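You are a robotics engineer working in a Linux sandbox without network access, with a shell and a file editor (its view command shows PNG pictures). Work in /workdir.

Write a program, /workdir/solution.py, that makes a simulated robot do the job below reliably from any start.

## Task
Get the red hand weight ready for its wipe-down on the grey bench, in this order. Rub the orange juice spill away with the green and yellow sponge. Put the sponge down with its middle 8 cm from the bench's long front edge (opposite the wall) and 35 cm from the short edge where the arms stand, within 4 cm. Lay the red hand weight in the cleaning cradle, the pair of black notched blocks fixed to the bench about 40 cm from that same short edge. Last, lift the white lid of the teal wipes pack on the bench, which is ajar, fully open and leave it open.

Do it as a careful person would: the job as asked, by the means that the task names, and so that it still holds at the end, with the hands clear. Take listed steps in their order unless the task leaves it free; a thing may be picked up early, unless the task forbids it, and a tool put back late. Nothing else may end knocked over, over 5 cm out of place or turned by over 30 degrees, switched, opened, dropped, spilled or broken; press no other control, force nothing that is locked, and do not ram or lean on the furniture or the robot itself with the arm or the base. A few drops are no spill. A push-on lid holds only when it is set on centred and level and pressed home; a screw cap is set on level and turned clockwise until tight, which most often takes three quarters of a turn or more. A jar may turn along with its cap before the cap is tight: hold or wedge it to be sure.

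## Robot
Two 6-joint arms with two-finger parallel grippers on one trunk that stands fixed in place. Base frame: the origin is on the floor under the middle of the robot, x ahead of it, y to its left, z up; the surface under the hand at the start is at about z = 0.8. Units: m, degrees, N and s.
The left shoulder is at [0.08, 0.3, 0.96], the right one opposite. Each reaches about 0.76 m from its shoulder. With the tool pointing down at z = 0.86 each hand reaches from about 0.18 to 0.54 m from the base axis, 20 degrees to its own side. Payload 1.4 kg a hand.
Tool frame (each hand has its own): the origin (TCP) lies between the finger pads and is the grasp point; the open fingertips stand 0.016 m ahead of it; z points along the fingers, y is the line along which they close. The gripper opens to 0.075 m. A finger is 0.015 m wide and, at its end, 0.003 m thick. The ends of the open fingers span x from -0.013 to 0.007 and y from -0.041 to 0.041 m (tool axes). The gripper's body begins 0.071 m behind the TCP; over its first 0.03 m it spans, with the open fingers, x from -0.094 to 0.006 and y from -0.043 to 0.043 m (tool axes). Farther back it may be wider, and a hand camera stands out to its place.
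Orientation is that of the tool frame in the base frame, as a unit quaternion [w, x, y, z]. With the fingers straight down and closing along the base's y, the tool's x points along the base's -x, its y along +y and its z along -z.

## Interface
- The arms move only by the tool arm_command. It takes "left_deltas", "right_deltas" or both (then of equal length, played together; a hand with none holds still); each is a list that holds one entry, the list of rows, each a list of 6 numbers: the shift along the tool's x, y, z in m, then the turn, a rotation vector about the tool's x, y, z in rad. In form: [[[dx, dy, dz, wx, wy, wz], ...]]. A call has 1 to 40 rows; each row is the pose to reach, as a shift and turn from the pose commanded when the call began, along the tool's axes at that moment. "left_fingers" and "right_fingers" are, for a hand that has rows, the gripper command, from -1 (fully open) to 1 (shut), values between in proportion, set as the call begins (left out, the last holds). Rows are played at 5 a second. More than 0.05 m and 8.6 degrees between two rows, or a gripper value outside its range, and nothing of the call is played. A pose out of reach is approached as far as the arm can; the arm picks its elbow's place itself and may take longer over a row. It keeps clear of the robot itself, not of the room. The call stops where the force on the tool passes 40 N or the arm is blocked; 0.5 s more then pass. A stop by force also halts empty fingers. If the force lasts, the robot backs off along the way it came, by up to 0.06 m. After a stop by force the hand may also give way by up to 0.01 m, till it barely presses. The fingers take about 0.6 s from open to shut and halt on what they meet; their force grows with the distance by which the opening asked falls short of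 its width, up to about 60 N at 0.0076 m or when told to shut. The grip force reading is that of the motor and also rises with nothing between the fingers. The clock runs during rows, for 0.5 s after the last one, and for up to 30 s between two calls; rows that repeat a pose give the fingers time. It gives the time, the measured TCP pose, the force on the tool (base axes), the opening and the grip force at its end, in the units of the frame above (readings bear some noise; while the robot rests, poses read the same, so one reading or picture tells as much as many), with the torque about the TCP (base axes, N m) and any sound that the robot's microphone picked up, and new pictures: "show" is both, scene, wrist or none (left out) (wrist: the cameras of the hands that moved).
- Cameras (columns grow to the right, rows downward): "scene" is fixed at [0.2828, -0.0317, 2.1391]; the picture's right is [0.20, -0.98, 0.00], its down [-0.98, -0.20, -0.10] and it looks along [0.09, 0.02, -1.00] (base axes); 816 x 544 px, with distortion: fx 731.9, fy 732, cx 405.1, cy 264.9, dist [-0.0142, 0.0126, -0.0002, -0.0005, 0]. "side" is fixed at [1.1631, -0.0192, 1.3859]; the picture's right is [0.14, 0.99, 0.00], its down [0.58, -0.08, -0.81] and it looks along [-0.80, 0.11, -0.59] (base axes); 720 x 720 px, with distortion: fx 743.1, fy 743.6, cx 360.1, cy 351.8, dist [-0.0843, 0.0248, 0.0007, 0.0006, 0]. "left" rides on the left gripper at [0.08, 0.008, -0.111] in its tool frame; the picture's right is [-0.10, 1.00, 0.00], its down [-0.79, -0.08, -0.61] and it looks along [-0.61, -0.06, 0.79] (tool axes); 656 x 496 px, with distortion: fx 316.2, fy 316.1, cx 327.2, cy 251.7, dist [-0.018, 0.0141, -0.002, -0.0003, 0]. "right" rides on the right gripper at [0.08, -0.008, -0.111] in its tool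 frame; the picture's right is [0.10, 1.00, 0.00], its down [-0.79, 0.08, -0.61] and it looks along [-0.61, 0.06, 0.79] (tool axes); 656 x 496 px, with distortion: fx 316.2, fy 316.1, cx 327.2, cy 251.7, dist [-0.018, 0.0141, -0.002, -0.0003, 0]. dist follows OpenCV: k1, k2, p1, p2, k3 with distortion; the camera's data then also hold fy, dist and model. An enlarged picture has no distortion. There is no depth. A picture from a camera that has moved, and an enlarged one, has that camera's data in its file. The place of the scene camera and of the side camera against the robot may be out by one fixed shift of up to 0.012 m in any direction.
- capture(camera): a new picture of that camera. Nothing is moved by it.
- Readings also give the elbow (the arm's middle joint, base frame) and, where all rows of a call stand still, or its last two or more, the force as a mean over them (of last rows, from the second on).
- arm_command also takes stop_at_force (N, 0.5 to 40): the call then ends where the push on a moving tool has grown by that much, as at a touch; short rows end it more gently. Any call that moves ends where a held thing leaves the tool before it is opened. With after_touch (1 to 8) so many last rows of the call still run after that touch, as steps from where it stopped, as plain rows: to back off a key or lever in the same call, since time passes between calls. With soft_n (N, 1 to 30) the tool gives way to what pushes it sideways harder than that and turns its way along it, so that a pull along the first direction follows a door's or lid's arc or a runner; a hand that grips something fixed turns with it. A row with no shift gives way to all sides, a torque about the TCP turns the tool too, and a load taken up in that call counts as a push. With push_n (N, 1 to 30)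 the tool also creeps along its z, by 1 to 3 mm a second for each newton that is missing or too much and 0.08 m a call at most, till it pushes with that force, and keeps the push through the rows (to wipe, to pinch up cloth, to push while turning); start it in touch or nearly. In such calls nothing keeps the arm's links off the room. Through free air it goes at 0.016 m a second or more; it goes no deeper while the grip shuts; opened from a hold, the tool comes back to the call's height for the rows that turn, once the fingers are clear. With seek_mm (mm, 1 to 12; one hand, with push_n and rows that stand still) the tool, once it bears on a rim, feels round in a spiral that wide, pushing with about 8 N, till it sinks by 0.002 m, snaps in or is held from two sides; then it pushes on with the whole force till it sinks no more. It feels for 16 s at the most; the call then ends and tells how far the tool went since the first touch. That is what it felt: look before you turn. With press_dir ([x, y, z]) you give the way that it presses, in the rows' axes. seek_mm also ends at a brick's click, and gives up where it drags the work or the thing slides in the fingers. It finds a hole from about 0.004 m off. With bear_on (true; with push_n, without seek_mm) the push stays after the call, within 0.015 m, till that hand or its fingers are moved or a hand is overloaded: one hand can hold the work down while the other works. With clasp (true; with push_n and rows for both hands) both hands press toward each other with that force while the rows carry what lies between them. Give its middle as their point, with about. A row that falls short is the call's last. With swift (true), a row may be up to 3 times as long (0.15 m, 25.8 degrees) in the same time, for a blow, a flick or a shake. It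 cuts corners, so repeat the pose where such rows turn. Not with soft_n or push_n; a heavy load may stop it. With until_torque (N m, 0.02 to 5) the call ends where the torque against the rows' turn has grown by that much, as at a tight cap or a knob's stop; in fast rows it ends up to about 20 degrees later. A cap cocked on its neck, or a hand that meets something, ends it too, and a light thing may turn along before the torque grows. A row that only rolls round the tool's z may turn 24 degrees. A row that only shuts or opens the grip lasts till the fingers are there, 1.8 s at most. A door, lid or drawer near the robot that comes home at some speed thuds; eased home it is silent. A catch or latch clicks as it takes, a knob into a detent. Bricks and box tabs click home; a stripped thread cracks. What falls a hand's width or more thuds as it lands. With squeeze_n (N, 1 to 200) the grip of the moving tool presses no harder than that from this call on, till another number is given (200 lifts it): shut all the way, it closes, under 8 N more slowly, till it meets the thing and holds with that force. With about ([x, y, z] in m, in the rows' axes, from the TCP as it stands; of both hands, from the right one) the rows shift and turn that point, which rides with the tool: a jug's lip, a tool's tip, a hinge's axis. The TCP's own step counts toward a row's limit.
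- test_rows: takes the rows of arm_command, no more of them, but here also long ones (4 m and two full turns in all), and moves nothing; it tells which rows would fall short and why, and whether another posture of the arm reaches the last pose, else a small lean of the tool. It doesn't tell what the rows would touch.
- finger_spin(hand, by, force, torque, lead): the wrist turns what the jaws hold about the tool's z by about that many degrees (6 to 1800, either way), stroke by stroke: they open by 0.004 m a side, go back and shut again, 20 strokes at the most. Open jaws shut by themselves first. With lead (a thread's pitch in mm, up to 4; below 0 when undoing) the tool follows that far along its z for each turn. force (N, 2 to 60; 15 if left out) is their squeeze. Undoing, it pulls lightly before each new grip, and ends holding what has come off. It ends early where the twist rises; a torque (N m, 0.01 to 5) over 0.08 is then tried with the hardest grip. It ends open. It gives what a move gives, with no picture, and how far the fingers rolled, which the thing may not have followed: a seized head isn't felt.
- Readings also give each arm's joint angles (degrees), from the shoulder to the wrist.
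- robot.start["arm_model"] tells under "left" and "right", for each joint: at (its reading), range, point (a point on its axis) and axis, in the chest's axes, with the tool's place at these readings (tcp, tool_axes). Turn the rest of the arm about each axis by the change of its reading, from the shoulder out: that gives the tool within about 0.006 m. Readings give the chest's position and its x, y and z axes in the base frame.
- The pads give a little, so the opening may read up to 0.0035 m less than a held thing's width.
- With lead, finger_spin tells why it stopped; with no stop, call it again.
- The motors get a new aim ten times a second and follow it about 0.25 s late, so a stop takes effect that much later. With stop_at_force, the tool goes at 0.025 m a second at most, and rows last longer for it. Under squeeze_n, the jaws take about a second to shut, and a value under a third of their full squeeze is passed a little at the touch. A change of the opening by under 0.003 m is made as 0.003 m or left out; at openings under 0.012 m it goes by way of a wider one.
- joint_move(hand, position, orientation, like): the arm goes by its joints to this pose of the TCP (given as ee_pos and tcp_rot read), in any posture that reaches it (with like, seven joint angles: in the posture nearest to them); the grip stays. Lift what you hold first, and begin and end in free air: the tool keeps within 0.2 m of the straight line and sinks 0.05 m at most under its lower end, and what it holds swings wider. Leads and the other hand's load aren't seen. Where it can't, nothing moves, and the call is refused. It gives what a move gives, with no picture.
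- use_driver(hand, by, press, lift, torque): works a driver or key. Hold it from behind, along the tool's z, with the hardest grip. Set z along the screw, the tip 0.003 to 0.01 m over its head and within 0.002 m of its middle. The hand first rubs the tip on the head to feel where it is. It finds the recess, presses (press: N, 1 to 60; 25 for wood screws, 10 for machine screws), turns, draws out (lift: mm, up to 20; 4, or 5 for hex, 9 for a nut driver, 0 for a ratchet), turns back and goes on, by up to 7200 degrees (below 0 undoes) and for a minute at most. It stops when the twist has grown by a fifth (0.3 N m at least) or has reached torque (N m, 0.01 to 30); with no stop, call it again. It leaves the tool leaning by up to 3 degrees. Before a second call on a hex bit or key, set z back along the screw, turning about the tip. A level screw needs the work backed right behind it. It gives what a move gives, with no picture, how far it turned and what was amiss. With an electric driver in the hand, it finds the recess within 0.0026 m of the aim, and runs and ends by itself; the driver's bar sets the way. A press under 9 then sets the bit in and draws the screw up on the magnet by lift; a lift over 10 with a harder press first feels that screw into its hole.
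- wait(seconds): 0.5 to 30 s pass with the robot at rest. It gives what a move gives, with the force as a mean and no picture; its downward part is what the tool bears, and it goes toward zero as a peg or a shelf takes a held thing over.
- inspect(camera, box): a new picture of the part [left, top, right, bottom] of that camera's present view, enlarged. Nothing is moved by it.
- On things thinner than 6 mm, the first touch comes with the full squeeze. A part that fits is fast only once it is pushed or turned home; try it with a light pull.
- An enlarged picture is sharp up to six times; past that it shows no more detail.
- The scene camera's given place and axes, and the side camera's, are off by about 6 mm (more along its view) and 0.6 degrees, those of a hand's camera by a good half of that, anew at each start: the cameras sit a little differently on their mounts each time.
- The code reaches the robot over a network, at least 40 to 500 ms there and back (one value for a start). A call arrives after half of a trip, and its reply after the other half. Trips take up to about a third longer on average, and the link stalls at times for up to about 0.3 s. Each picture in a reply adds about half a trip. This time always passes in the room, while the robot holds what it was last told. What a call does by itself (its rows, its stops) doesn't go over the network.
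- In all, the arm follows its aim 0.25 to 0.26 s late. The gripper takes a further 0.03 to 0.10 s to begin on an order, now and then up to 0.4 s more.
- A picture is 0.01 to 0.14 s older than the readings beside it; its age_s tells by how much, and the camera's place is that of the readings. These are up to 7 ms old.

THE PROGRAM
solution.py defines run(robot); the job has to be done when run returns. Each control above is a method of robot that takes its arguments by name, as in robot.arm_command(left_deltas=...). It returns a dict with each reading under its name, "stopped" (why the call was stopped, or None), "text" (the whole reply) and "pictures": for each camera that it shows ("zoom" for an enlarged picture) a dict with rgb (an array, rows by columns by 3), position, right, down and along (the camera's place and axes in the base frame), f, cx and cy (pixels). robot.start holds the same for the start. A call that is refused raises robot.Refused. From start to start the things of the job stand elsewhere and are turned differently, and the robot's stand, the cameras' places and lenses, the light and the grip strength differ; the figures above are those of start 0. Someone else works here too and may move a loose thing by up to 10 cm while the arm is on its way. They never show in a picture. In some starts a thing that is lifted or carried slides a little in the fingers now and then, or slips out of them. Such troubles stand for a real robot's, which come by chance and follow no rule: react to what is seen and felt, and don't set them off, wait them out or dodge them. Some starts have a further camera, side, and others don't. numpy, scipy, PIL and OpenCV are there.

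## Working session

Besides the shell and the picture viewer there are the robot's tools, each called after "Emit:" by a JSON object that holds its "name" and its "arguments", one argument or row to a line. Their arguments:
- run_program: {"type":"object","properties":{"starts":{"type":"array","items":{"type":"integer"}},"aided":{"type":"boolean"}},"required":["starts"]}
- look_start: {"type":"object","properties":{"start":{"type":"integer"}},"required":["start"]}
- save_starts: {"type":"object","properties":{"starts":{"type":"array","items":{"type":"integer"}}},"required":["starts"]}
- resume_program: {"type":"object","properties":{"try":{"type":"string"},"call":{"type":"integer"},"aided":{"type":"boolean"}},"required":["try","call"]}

Start 0 reads:
clock: 0.0
left_ee_pos: [0.3984, 0.3002, 0.888]
left_tcp_rot: [0.004, 0.0, 1.0, -0.004]
left_wrist_force: [-0.7, 0.4, -0.1]
left_wrist_torque: [-0.02, -0.02, -0.01]
left_width: 0.0751
left_finger_force: 0.0
left_joint angles: [-0.3, 26.5, 0.0, 92.9, 60.2, 89.5, -0.3]
left_elbow: [0.1982, 0.301, 1.196]
right_ee_pos: [0.4973, -0.3004, 0.8872]
right_tcp_rot: [0.002, -0.001, 1.0, 0.003]
right_wrist_force: [-0.9, -0.4, -0.2]
right_wrist_torque: [0.01, -0.05, 0.01]
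right_width: 0.0751
right_finger_force: 0.0
right_joint angles: [-0.2, 52.0, 0.0, 50.5, 77.2, 89.7, -0.3]
right_elbow: [0.288, -0.301, 1.1219]
chest position: [-0.0, -0.0001, 0.9598]
chest axes: [[1.0, 0.0, 0.0], [0.0, 1.0, 0.0], [0.0, 0.0, 1.0]]
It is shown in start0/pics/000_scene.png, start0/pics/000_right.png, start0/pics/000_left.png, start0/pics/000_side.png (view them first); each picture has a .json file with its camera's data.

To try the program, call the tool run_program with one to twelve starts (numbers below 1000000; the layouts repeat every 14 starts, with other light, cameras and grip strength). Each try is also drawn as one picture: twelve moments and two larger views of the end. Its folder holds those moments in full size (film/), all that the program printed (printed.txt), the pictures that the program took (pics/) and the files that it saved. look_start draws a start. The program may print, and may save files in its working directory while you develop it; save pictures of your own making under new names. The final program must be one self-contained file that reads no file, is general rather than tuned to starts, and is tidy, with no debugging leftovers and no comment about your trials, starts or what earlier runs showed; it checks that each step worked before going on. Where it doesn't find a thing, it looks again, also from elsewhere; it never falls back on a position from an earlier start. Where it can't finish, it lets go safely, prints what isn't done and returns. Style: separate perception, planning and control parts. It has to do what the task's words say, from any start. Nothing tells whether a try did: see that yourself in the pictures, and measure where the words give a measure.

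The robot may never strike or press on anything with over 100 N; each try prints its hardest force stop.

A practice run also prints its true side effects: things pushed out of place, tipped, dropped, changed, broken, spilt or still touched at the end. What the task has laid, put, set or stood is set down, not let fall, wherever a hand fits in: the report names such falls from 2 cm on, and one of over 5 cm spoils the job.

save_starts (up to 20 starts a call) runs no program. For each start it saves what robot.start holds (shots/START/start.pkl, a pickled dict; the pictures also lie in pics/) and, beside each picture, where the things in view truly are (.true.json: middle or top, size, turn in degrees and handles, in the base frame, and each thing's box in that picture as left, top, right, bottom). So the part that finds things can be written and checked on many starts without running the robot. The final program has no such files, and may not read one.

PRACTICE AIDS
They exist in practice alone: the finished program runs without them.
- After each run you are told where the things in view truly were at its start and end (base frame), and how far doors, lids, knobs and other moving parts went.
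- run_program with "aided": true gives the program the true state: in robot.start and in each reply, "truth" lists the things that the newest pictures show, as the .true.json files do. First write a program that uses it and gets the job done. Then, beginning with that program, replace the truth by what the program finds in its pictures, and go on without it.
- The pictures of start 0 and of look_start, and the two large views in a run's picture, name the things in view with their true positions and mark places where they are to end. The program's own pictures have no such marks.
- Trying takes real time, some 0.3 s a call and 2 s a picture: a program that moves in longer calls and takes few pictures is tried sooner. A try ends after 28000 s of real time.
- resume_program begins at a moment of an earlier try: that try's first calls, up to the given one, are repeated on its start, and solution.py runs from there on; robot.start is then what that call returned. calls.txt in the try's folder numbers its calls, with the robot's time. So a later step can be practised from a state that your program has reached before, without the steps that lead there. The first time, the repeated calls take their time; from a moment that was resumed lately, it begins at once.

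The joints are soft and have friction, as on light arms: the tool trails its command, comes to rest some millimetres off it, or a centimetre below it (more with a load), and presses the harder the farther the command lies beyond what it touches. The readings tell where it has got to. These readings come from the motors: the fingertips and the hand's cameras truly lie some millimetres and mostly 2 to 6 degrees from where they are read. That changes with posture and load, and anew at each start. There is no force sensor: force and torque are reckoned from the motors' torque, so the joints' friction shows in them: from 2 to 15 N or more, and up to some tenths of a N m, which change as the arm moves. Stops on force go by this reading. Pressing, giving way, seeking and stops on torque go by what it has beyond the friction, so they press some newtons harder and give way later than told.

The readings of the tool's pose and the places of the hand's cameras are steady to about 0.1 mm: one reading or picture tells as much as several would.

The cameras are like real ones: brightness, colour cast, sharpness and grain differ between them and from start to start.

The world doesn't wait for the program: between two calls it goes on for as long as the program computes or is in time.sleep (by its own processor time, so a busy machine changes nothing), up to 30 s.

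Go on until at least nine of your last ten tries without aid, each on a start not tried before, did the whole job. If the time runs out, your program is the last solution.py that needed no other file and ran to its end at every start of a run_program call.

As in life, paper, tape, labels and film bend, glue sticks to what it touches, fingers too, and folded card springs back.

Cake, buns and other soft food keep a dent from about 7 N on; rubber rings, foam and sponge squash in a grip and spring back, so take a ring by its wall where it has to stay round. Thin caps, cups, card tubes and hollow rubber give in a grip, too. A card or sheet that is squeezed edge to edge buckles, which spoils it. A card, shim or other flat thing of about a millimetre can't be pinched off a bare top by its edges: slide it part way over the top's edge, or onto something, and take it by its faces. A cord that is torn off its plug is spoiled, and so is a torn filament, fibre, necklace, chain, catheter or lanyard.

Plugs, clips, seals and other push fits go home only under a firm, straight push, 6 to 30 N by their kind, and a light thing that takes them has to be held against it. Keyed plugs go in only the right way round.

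```bash
cd /workdir; ls -laR . | head -60; cat start0/pics/*.json; nproc; free -g; python3 -V; pip list 2>/dev/null | head -80
```

```text
.:
total 16
drwxr-xr-x  4 agent agent 4096 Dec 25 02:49 .
drwxr-xr-x 22 root  root  4096 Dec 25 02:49 ..
drwxr-xr-x  2 agent agent 4096 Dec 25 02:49 pics
drwxr-xr-x  3 agent agent 4096 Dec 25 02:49 start0

./pics:
total 8
drwxr-xr-x 2 agent agent 4096 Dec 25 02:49 .
drwxr-xr-x 4 agent agent 4096 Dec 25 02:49 ..

./start0:
total 12
drwxr-xr-x 3 agent agent 4096 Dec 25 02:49 .
drwxr-xr-x 4 agent agent 4096 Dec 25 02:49 ..
drwxr-xr-x 2 agent agent 4096 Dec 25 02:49 pics

./start0/pics:
total 2172
drwxr-xr-x 2 agent agent   4096 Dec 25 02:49 .
drwxr-xr-x 3 agent agent   4096 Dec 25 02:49 ..
-rw-r--r-- 1 agent agent    277 Jan  1  1970 000_left.json
-rw-r--r-- 1 agent agent 464541 Jan  1  1970 000_left.png
-rw-r--r-- 1 agent agent    276 Jan  1  1970 000_right.json
-rw-r--r-- 1 agent agent 469901 Jan  1  1970 000_right.png
-rw-r--r-- 1 agent agent    278 Jan  1  1970 000_scene.json
-rw-r--r-- 1 agent agent 596717 Jan  1  1970 000_scene.png
-rw-r--r-- 1 agent agent    273 Jan  1  1970 000_side.json
-rw-r--r-- 1 agent agent 659936 Jan  1  1970 000_side.png
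{"position": [0.3185, 0.3085, 0.9977], "right": [0.097, 0.9953, -0.0097], "down": [0.7822, -0.0702, 0.6191], "along": [0.6155, -0.0676, -0.7852], "f": 316.2, "cx": 327.2, "cy": 251.7, "fy": 316.1, "dist": [-0.018, 0.0141, -0.002, -0.0003, 0], "model": "radial", "age_s": 0.022}{"position": [0.4173, -0.3093, 0.9976], "right": [-0.0988, 0.9951, 0.0041], "down": [0.784, 0.0754, 0.6161], "along": [0.6128, 0.0641, -0.7877], "f": 316.2, "cx": 327.2, "cy": 251.7, "fy": 316.1, "dist": [-0.018, 0.0141, -0.002, -0.0003, 0], "model": "radial", "age_s": 0.042}{"position": [0.2828, -0.0317, 2.1391], "right": [0.1995, -0.9799, 0.0], "down": [-0.9754, -0.1986, -0.0954], "along": [0.0935, 0.019, -0.9954], "f": 731.9, "cx": 405.1, "cy": 264.9, "fy": 732.0, "dist": [-0.0142, 0.0126, -0.0002, -0.0005, 0], "model": "radial", "age_s": 0.083}{"position": [1.1631, -0.0192, 1.3859], "right": [0.1409, 0.99, 0.0], "down": [0.5835, -0.083, -0.8079], "along": [-0.7998, 0.1138, -0.5893], "f": 743.1, "cx": 360.1, "cy": 351.8, "fy": 743.6, "dist": [-0.0843, 0.0248, 0.0007, 0.0006, 0], "model": "radial", "age_s": 0.094}2
               total        used        free      shared  buff/cache   available
Mem:               3           0           3           0           0           3
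Swap:              0           0           0
Python 3.13.15
```

View /workdir/start0/pics/000_scene.png

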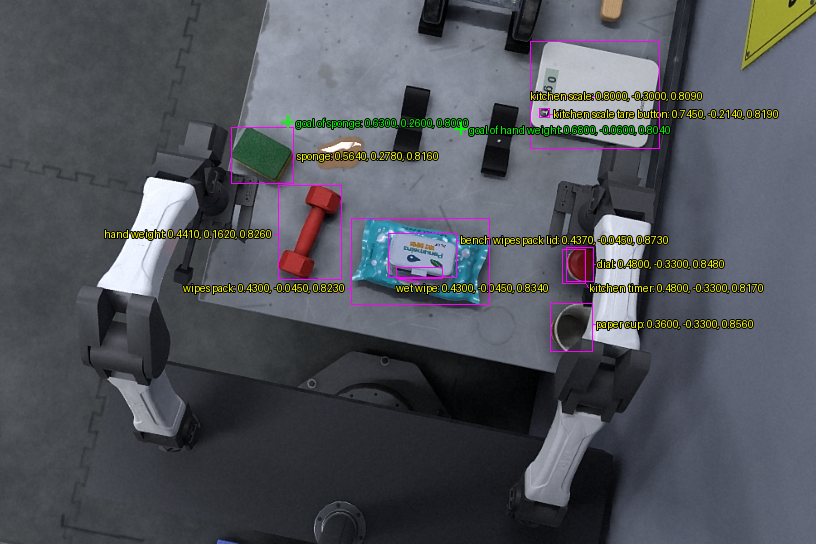

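View /workdir/start0/pics/000_side.png

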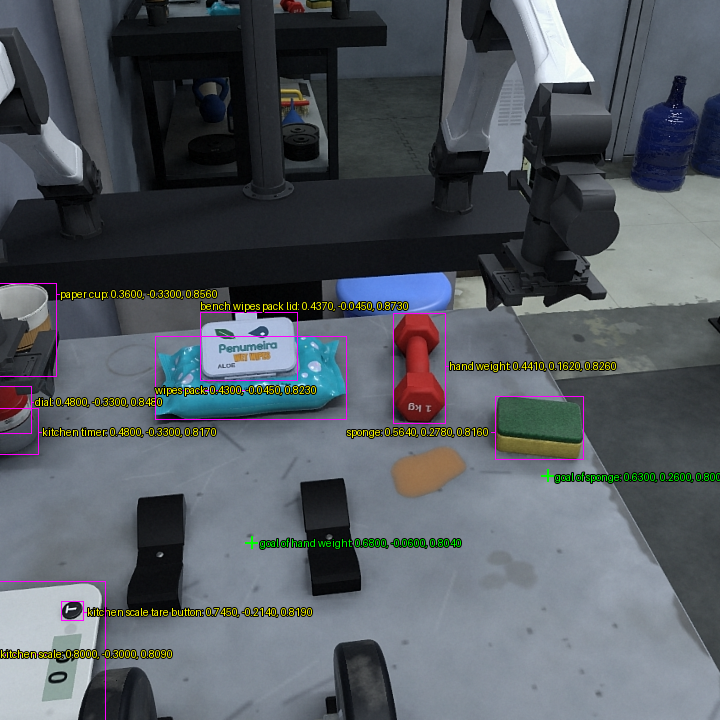

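View /workdir/start0/pics/000_left.png

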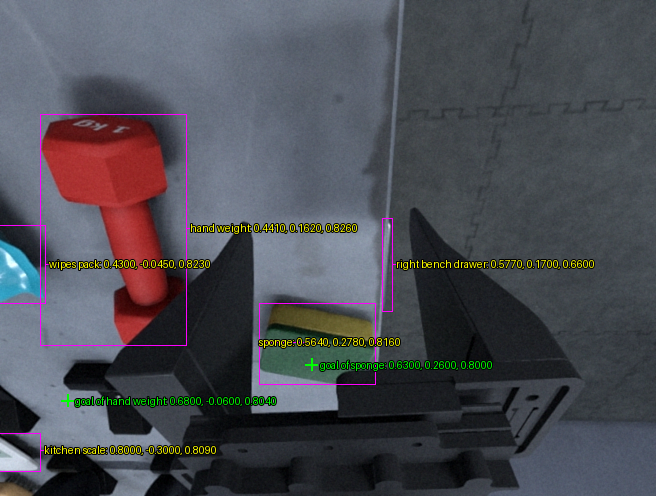

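View /workdir/start0/pics/000_right.png

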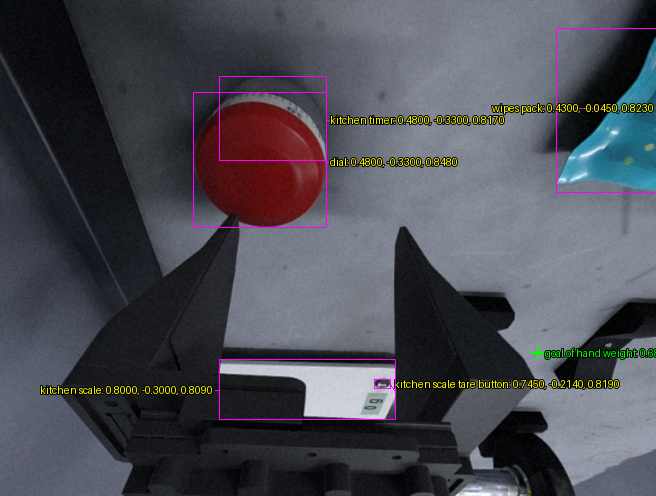

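Emit:
{"name": "save_starts", "arguments": {
  "starts": [0,1,2,3,4,5,6,7,8,9,10,11,12,13,14,15,16,17,18,19]
}}

```text
shots/0: start.pkl, pics/000_scene.true.json, pics/000_right.true.json, pics/000_left.true.json, pics/000_side.true.json
shots/1: start.pkl, pics/000_scene.true.json, pics/000_right.true.json, pics/000_left.true.json, pics/000_side.true.json
shots/2: start.pkl, pics/000_scene.true.json, pics/000_right.true.json, pics/000_left.true.json, pics/000_side.true.json
shots/3: start.pkl, pics/000_scene.true.json, pics/000_right.true.json, pics/000_left.true.json, pics/000_side.true.json
shots/4: start.pkl, pics/000_scene.true.json, pics/000_right.true.json, pics/000_left.true.json, pics/000_side.true.json
shots/5: start.pkl, pics/000_scene.true.json, pics/000_right.true.json, pics/000_left.true.json, pics/000_side.true.json
shots/6: start.pkl, pics/000_scene.true.json, pics/000_right.true.json, pics/000_left.true.json, pics/000_side.true.json
shots/7: start.pkl, pics/000_scene.true.json, pics/000_right.true.json, pics/000_left.true.json, pics/000_side.true.json
shots/8: start.pkl, pics/000_scene.true.json, pics/000_right.true.json, pics/000_left.true.json, pics/000_side.true.json
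shots/9: start.pkl, pics/000_scene.true.json, pics/000_right.true.json, pics/000_left.true.json, pics/000_side.true.json
shots/10: start.pkl, pics/000_scene.true.json, pics/000_right.true.json, pics/000_left.true.json, pics/000_side.true.json
shots/11: start.pkl, pics/000_scene.true.json, pics/000_right.true.json, pics/000_left.true.json, pics/000_side.true.json
shots/12: start.pkl, pics/000_scene.true.json, pics/000_right.true.json, pics/000_left.true.json, pics/000_side.true.json
shots/13: start.pkl, pics/000_scene.true.json, pics/000_right.true.json, pics/000_left.true.json, pics/000_side.true.json
shots/14: start.pkl, pics/000_scene.true.json, pics/000_right.true.json, pics/000_left.true.json, pics/000_side.true.json
shots/15: start.pkl, pics/000_scene.true.json, pics/000_right.true.json, pics/000_left.true.json, pics/000_side.true.json
shots/16: start.pkl, pics/000_scene.true.json, pics/000_right.true.json, pics/000_left.true.json, pics/000_side.true.json
shots/17: start.pkl, pics/000_scene.true.json, pics/000_right.true.json, pics/000_left.true.json, pics/000_side.true.json
shots/18: start.pkl, pics/000_scene.true.json, pics/000_right.true.json, pics/000_left.true.json, pics/000_side.true.json
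shots/19: start.pkl, pics/000_scene.true.json, pics/000_right.true.json, pics/000_left.true.json, pics/000_side.true.json
```

```bash
cd /workdir; ls -R shots | head -40; python3 -c "
import numpy, scipy, cv2, PIL
print(numpy.__version__, scipy.__version__, cv2.__version__, PIL.__version__)
"; python3 -c "import matplotlib; print(matplotlib.__version__)"; python3 -c "import sklearn"; python3 -c "import mujoco"
```

```text
shots:
0
1
10
11
12
13
14
15
16
17
18
19
2
3
4
5
6
7
8
9

shots/0:
pics
start.pkl

shots/0/pics:
000_left.json
000_left.png
000_left.true.json
000_right.json
000_right.png
000_right.true.json
000_scene.json
000_scene.png
000_scene.true.json
000_side.json
000_side.png
000_side.true.json

2.3.5 1.16.1 4.12.0 12.3.0Traceback (most recent call last):
  File "<string>", line 1, in <module>
    import matplotlib; print(matplotlib.__version__)
    ^^^^^^^^^^^^^^^^^
ModuleNotFoundError: No module named 'matplotlib'
Traceback (most recent call last):
  File "<string>", line 1, in <module>
    import sklearn
ModuleNotFoundError: No module named 'sklearn'
```

```bash
cd /workdir; cat shots/0/pics/000_scene.true.json; echo; python3 -c "
import pickle
s=pickle.load(open('shots/0/start.pkl','rb'))
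for k,v in s.items():
    if k=='pictures':
        for c,p in v.items(): print(c,{a:(b.shape if a=='rgb' else b) for a,b in p.items()})
    else: print(k,':',v)
"
```

```text
{"time_s": 0.0, "things": [{"name": "sponge", "centre": [0.564, 0.278, 0.816], "corners": [[0.522, 0.244, 0.803], [0.579, 0.226, 0.803], [0.606, 0.312, 0.817], [0.549, 0.33, 0.803]], "top_z": 0.832, "box": [231, 127, 293, 183]}, {"name": "hand weight", "centre": [0.441, 0.162, 0.826], "size": [0.06, 0.164, 0.052], "yaw": -100.0, "tilt": 0, "foot_top_z": [0.8, 0.852], "box": [278, 185, 341, 279]}, {"name": "right cleaning cradle", "top": [0.68, -0.06, 0.804], "size": [0.22, 0.13], "yaw": 90.0}, {"name": "bench wipes pack lid", "centre": [0.437, -0.045, 0.873], "handles": [[0.399, -0.045, 0.893]], "moves": "turns", "axis": [0.0, 1.0, 0.0], "pivot": [0.467, -0.045, 0.85], "now": 30.0, "shut_open": [0.0, 150.0], "box": [388, 233, 456, 277]}, {"name": "dial", "centre": [0.48, -0.33, 0.848], "moves": "turns", "axis": [0.0, 0.0, -1.0], "pivot": [0.48, -0.33, 0.839], "now": 0.0, "shut_open": [0.0, 355.0], "box": [566, 247, 593, 281]}, {"name": "kitchen timer", "centre": [0.48, -0.33, 0.817], "size": [0.062, 0.062, 0.034], "yaw": -180.0, "tilt": 0, "foot_top_z": [0.8, 0.834], "box": [562, 249, 585, 283]}, {"name": "paper cup", "centre": [0.36, -0.33, 0.856], "size": [0.09, 0.088, 0.112], "yaw": 90.0, "tilt": 0, "foot_top_z": [0.8, 0.912], "box": [550, 303, 592, 351]}, {"name": "wet wipe", "centre": [0.43, -0.045, 0.834], "corners": [[0.403, 0.035, 0.833], [0.403, -0.125, 0.833], [0.457, -0.125, 0.833], [0.457, 0.035, 0.833]], "top_z": 0.834, "own_corners": [[0.448, 0.035, 0.833], [0.412, 0.035, 0.834], [0.412, -0.125, 0.834], [0.448, -0.125, 0.833]], "lies_open": 0.39, "box": [396, 267, 442, 278]}, {"name":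 "kitchen scale tare button", "centre": [0.745, -0.214, 0.819], "handles": [[0.745, -0.214, 0.821]], "moves": "slides", "axis": [0.0, 0.0, -1.0], "now": -0.0, "shut_open": [0.0, 0.002], "box": [539, 108, 549, 117]}, {"name": "wipes pack", "centre": [0.43, -0.045, 0.823], "size": [0.114, 0.224, 0.047], "yaw": 180.0, "tilt": 0, "foot_top_z": [0.8, 0.847], "box": [351, 218, 489, 304]}, {"name": "kitchen scale", "centre": [0.8, -0.3, 0.809], "size": [0.17, 0.22, 0.018], "yaw": 180.0, "tilt": 0, "foot_top_z": [0.8, 0.818], "box": [530, 41, 659, 148]}, {"name": "right bench drawer", "centre": [0.577, 0.17, 0.66], "handles": [[0.577, 0.355, 0.69]], "moves": "slides", "axis": [0.0, 1.0, 0.0], "now": 0.0, "shut_open": [0.0, 0.36]}]}
stopped : None
text : clock: 0.0
left_ee_pos: [0.3984, 0.3002, 0.888]
left_tcp_rot: [0.004, 0.0, 1.0, -0.004]
left_wrist_force: [-0.7, 0.4, -0.1]
left_wrist_torque: [-0.02, -0.02, -0.01]
left_width: 0.0751
left_finger_force: 0.0
left_joint angles: [-0.3, 26.5, 0.0, 92.9, 60.2, 89.5, -0.3]
left_elbow: [0.1982, 0.301, 1.196]
right_ee_pos: [0.4973, -0.3004, 0.8872]
right_tcp_rot: [0.002, -0.001, 1.0, 0.003]
right_wrist_force: [-0.9, -0.4, -0.2]
right_wrist_torque: [0.01, -0.05, 0.01]
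right_width: 0.0751
right_finger_force: 0.0
right_joint angles: [-0.2, 52.0, 0.0, 50.5, 77.2, 89.7, -0.3]
right_elbow: [0.288, -0.301, 1.1219]
chest position: [-0.0, -0.0001, 0.9598]
chest axes: [[1.0, 0.0, 0.0], [0.0, 1.0, 0.0], [0.0, 0.0, 1.0]]
clock : 0.0
left_ee_pos : [0.3984, 0.3002, 0.888]
left_tcp_rot : [0.004, 0.0, 1.0, -0.004]
left_wrist_force : [-0.7, 0.4, -0.1]
left_wrist_torque : [-0.02, -0.02, -0.01]
left_width : 0.0751
left_finger_force : 0.0
left_joint angles : [-0.3, 26.5, 0.0, 92.9, 60.2, 89.5, -0.3]
left_elbow : [0.1982, 0.301, 1.196]
right_ee_pos : [0.4973, -0.3004, 0.8872]
right_tcp_rot : [0.002, -0.001, 1.0, 0.003]
right_wrist_force : [-0.9, -0.4, -0.2]
right_wrist_torque : [0.01, -0.05, 0.01]
right_width : 0.0751
right_finger_force : 0.0
right_joint angles : [-0.2, 52.0, 0.0, 50.5, 77.2, 89.7, -0.3]
right_elbow : [0.288, -0.301, 1.1219]
chest position : [-0.0, -0.0001, 0.9598]
chest axes : [[1.0, 0.0, 0.0], [0.0, 1.0, 0.0], [0.0, 0.0, 1.0]]
scene {'position': array([ 0.2828, -0.0317,  2.1391]), 'right': array([ 0.1995, -0.9799,  0.    ]), 'down': array([-0.9754, -0.1986, -0.0954]), 'along': array([ 0.0935,  0.019 , -0.9954]), 'f': 731.9, 'cx': 405.1, 'cy': 264.9, 'fy': 732.0, 'dist': array([-0.0142,  0.0126, -0.0002, -0.0005,  0.    ]), 'model': 'radial', 'age_s': 0.083, 'rgb': (544, 816, 3)}
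right {'position': array([ 0.4173, -0.3093,  0.9976]), 'right': array([-0.0988,  0.9951,  0.0041]), 'down': array([0.784 , 0.0754, 0.6161]), 'along': array([ 0.6128,  0.0641, -0.7877]), 'f': 316.2, 'cx': 327.2, 'cy': 251.7, 'fy': 316.1, 'dist': array([-0.018 ,  0.0141, -0.002 , -0.0003,  0.    ]), 'model': 'radial', 'age_s': 0.042, 'rgb': (496, 656, 3)}
left {'position': array([0.3185, 0.3085, 0.9977]), 'right': array([ 0.097 ,  0.9953, -0.0097]), 'down': array([ 0.7822, -0.0702,  0.6191]), 'along': array([ 0.6155, -0.0676, -0.7852]), 'f': 316.2, 'cx': 327.2, 'cy': 251.7, 'fy': 316.1, 'dist': array([-0.018 ,  0.0141, -0.002 , -0.0003,  0.    ]), 'model': 'radial', 'age_s': 0.022, 'rgb': (496, 656, 3)}
side {'position': array([ 1.1631, -0.0192,  1.3859]), 'right': array([0.1409, 0.99  , 0.    ]), 'down': array([ 0.5835, -0.083 , -0.8079]), 'along': array([-0.7998,  0.1138, -0.5893]), 'f': 743.1, 'cx': 360.1, 'cy': 351.8, 'fy': 743.6, 'dist': array([-0.0843,  0.0248,  0.0007,  0.0006,  0.    ]), 'model': 'radial', 'age_s': 0.094, 'rgb': (720, 720, 3)}
arm_model : {'left': {'at': [-0.3, 26.51, 0.0, 92.85, 60.23, 89.46, -0.25], 'range': [[-148.0, 173.0], [-88.0, 118.0], [0.0, 0.0], [2.0, 175.0], [-88.0, 88.0], [2.0, 178.0], [-118.0, 118.0]], 'point': [[0.06, 0.3, -0.0409], [0.08, 0.3001, 0.0], [0.08, 0.3001, 0.0], [0.1978, 0.3007, 0.2362], [0.4408, 0.3019, 0.1684], [0.4808, 0.3022, 0.0947], [0.4416, 0.3016, 0.0591]], 'axis': [[0.0, 0.0, -1.0], [-0.0052, 1.0, 0.0], [0.0, 0.0, 0.0], [-0.0052, 1.0, 0.0], [-0.0052, 1.0, 0.0], [1.0, 0.0052, 0.0072], [-0.0073, 0.0093, 0.9999]], 'slides': [False, False, False, False, False, False, False], 'tcp': [0.3985, 0.3004, -0.0722], 'tool_axes': [[-1.0, -0.0007, -0.0072], [-0.0007, 1.0, -0.0093], [0.0073, -0.0093, -0.9999]]}, 'right': {'at':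 [-0.16, 52.04, 0.0, 50.54, 77.17, 89.66, -0.26], 'range': [[-148.0, 173.0], [-88.0, 118.0], [0.0, 0.0], [2.0, 175.0], [-88.0, 88.0], [2.0, 178.0], [-118.0, 118.0]], 'point': [[0.06, -0.3, -0.0409], [0.08, -0.3, 0.0], [0.08, -0.3, 0.0], [0.2882, -0.3006, 0.1624], [0.5403, -0.3014, 0.1675], [0.5802, -0.3015, 0.0937], [0.5408, -0.3012, 0.0582]], 'axis': [[0.0, 0.0, 1.0], [0.0029, 1.0, 0.0], [0.0, 0.0, 0.0], [0.0029, 1.0, 0.0], [0.0029, 1.0, 0.0], [-1.0, 0.0029, -0.0041], [0.0042, 0.0059, -1.0]], 'slides': [False, False, False, False, False, False, False], 'tcp': [0.4973, -0.3005, -0.0729], 'tool_axes': [[-1.0, -0.0016, -0.0042], [-0.0016, 1.0, 0.0059], [0.0042, 0.0059, -1.0]]}}
```

```bash
cd /workdir; mkdir -p dev; cat > dev/mont.py <<'E'
import sys,cv2,numpy as np
def mont(files,out,cols=2,scale=1.0,labels=None):
    ims=[cv2.imread(f) if isinstance(f,str) else f for f in files]
    ims=[cv2.resize(i,None,fx=scale,fy=scale,interpolation=cv2.INTER_AREA if scale<1 else cv2.INTER_CUBIC) for i in ims]
    h=max(i.shape[0] for i in ims);w=max(i.shape[1] for i in ims)
    rows=(len(ims)+cols-1)//cols
    M=np.zeros((rows*h,cols*w,3),np.uint8)
    for k,i in enumerate(ims):
        r,c=divmod(k,cols);M[r*h:r*h+i.shape[0],c*w:c*w+i.shape[1]]=i
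        if labels: cv2.putText(M,str(labels[k]),(c*w+5,r*h+20),0,0.6,(0,255,255),2)
    cv2.imwrite(out,M)
if __name__=='__main__':
    mont(sys.argv[4:],sys.argv[1],int(sys.argv[2]),float(sys.argv[3]),[f[-28:] for f in sys.argv[4:]])
E
python3 dev/mont.py dev/m1.png 2 1 shots/{0,1,2,3,4,5}/pics/000_scene.png;python3 dev/mont.py dev/m2.png 2 1 shots/{6,7,8,9,10,11}/pics/000_scene.png; python3 dev/mont.py dev/m3.png 2 1 shots/{12,13,14,15,16,17}/pics/000_scene.png
```

```text
(no output)
```

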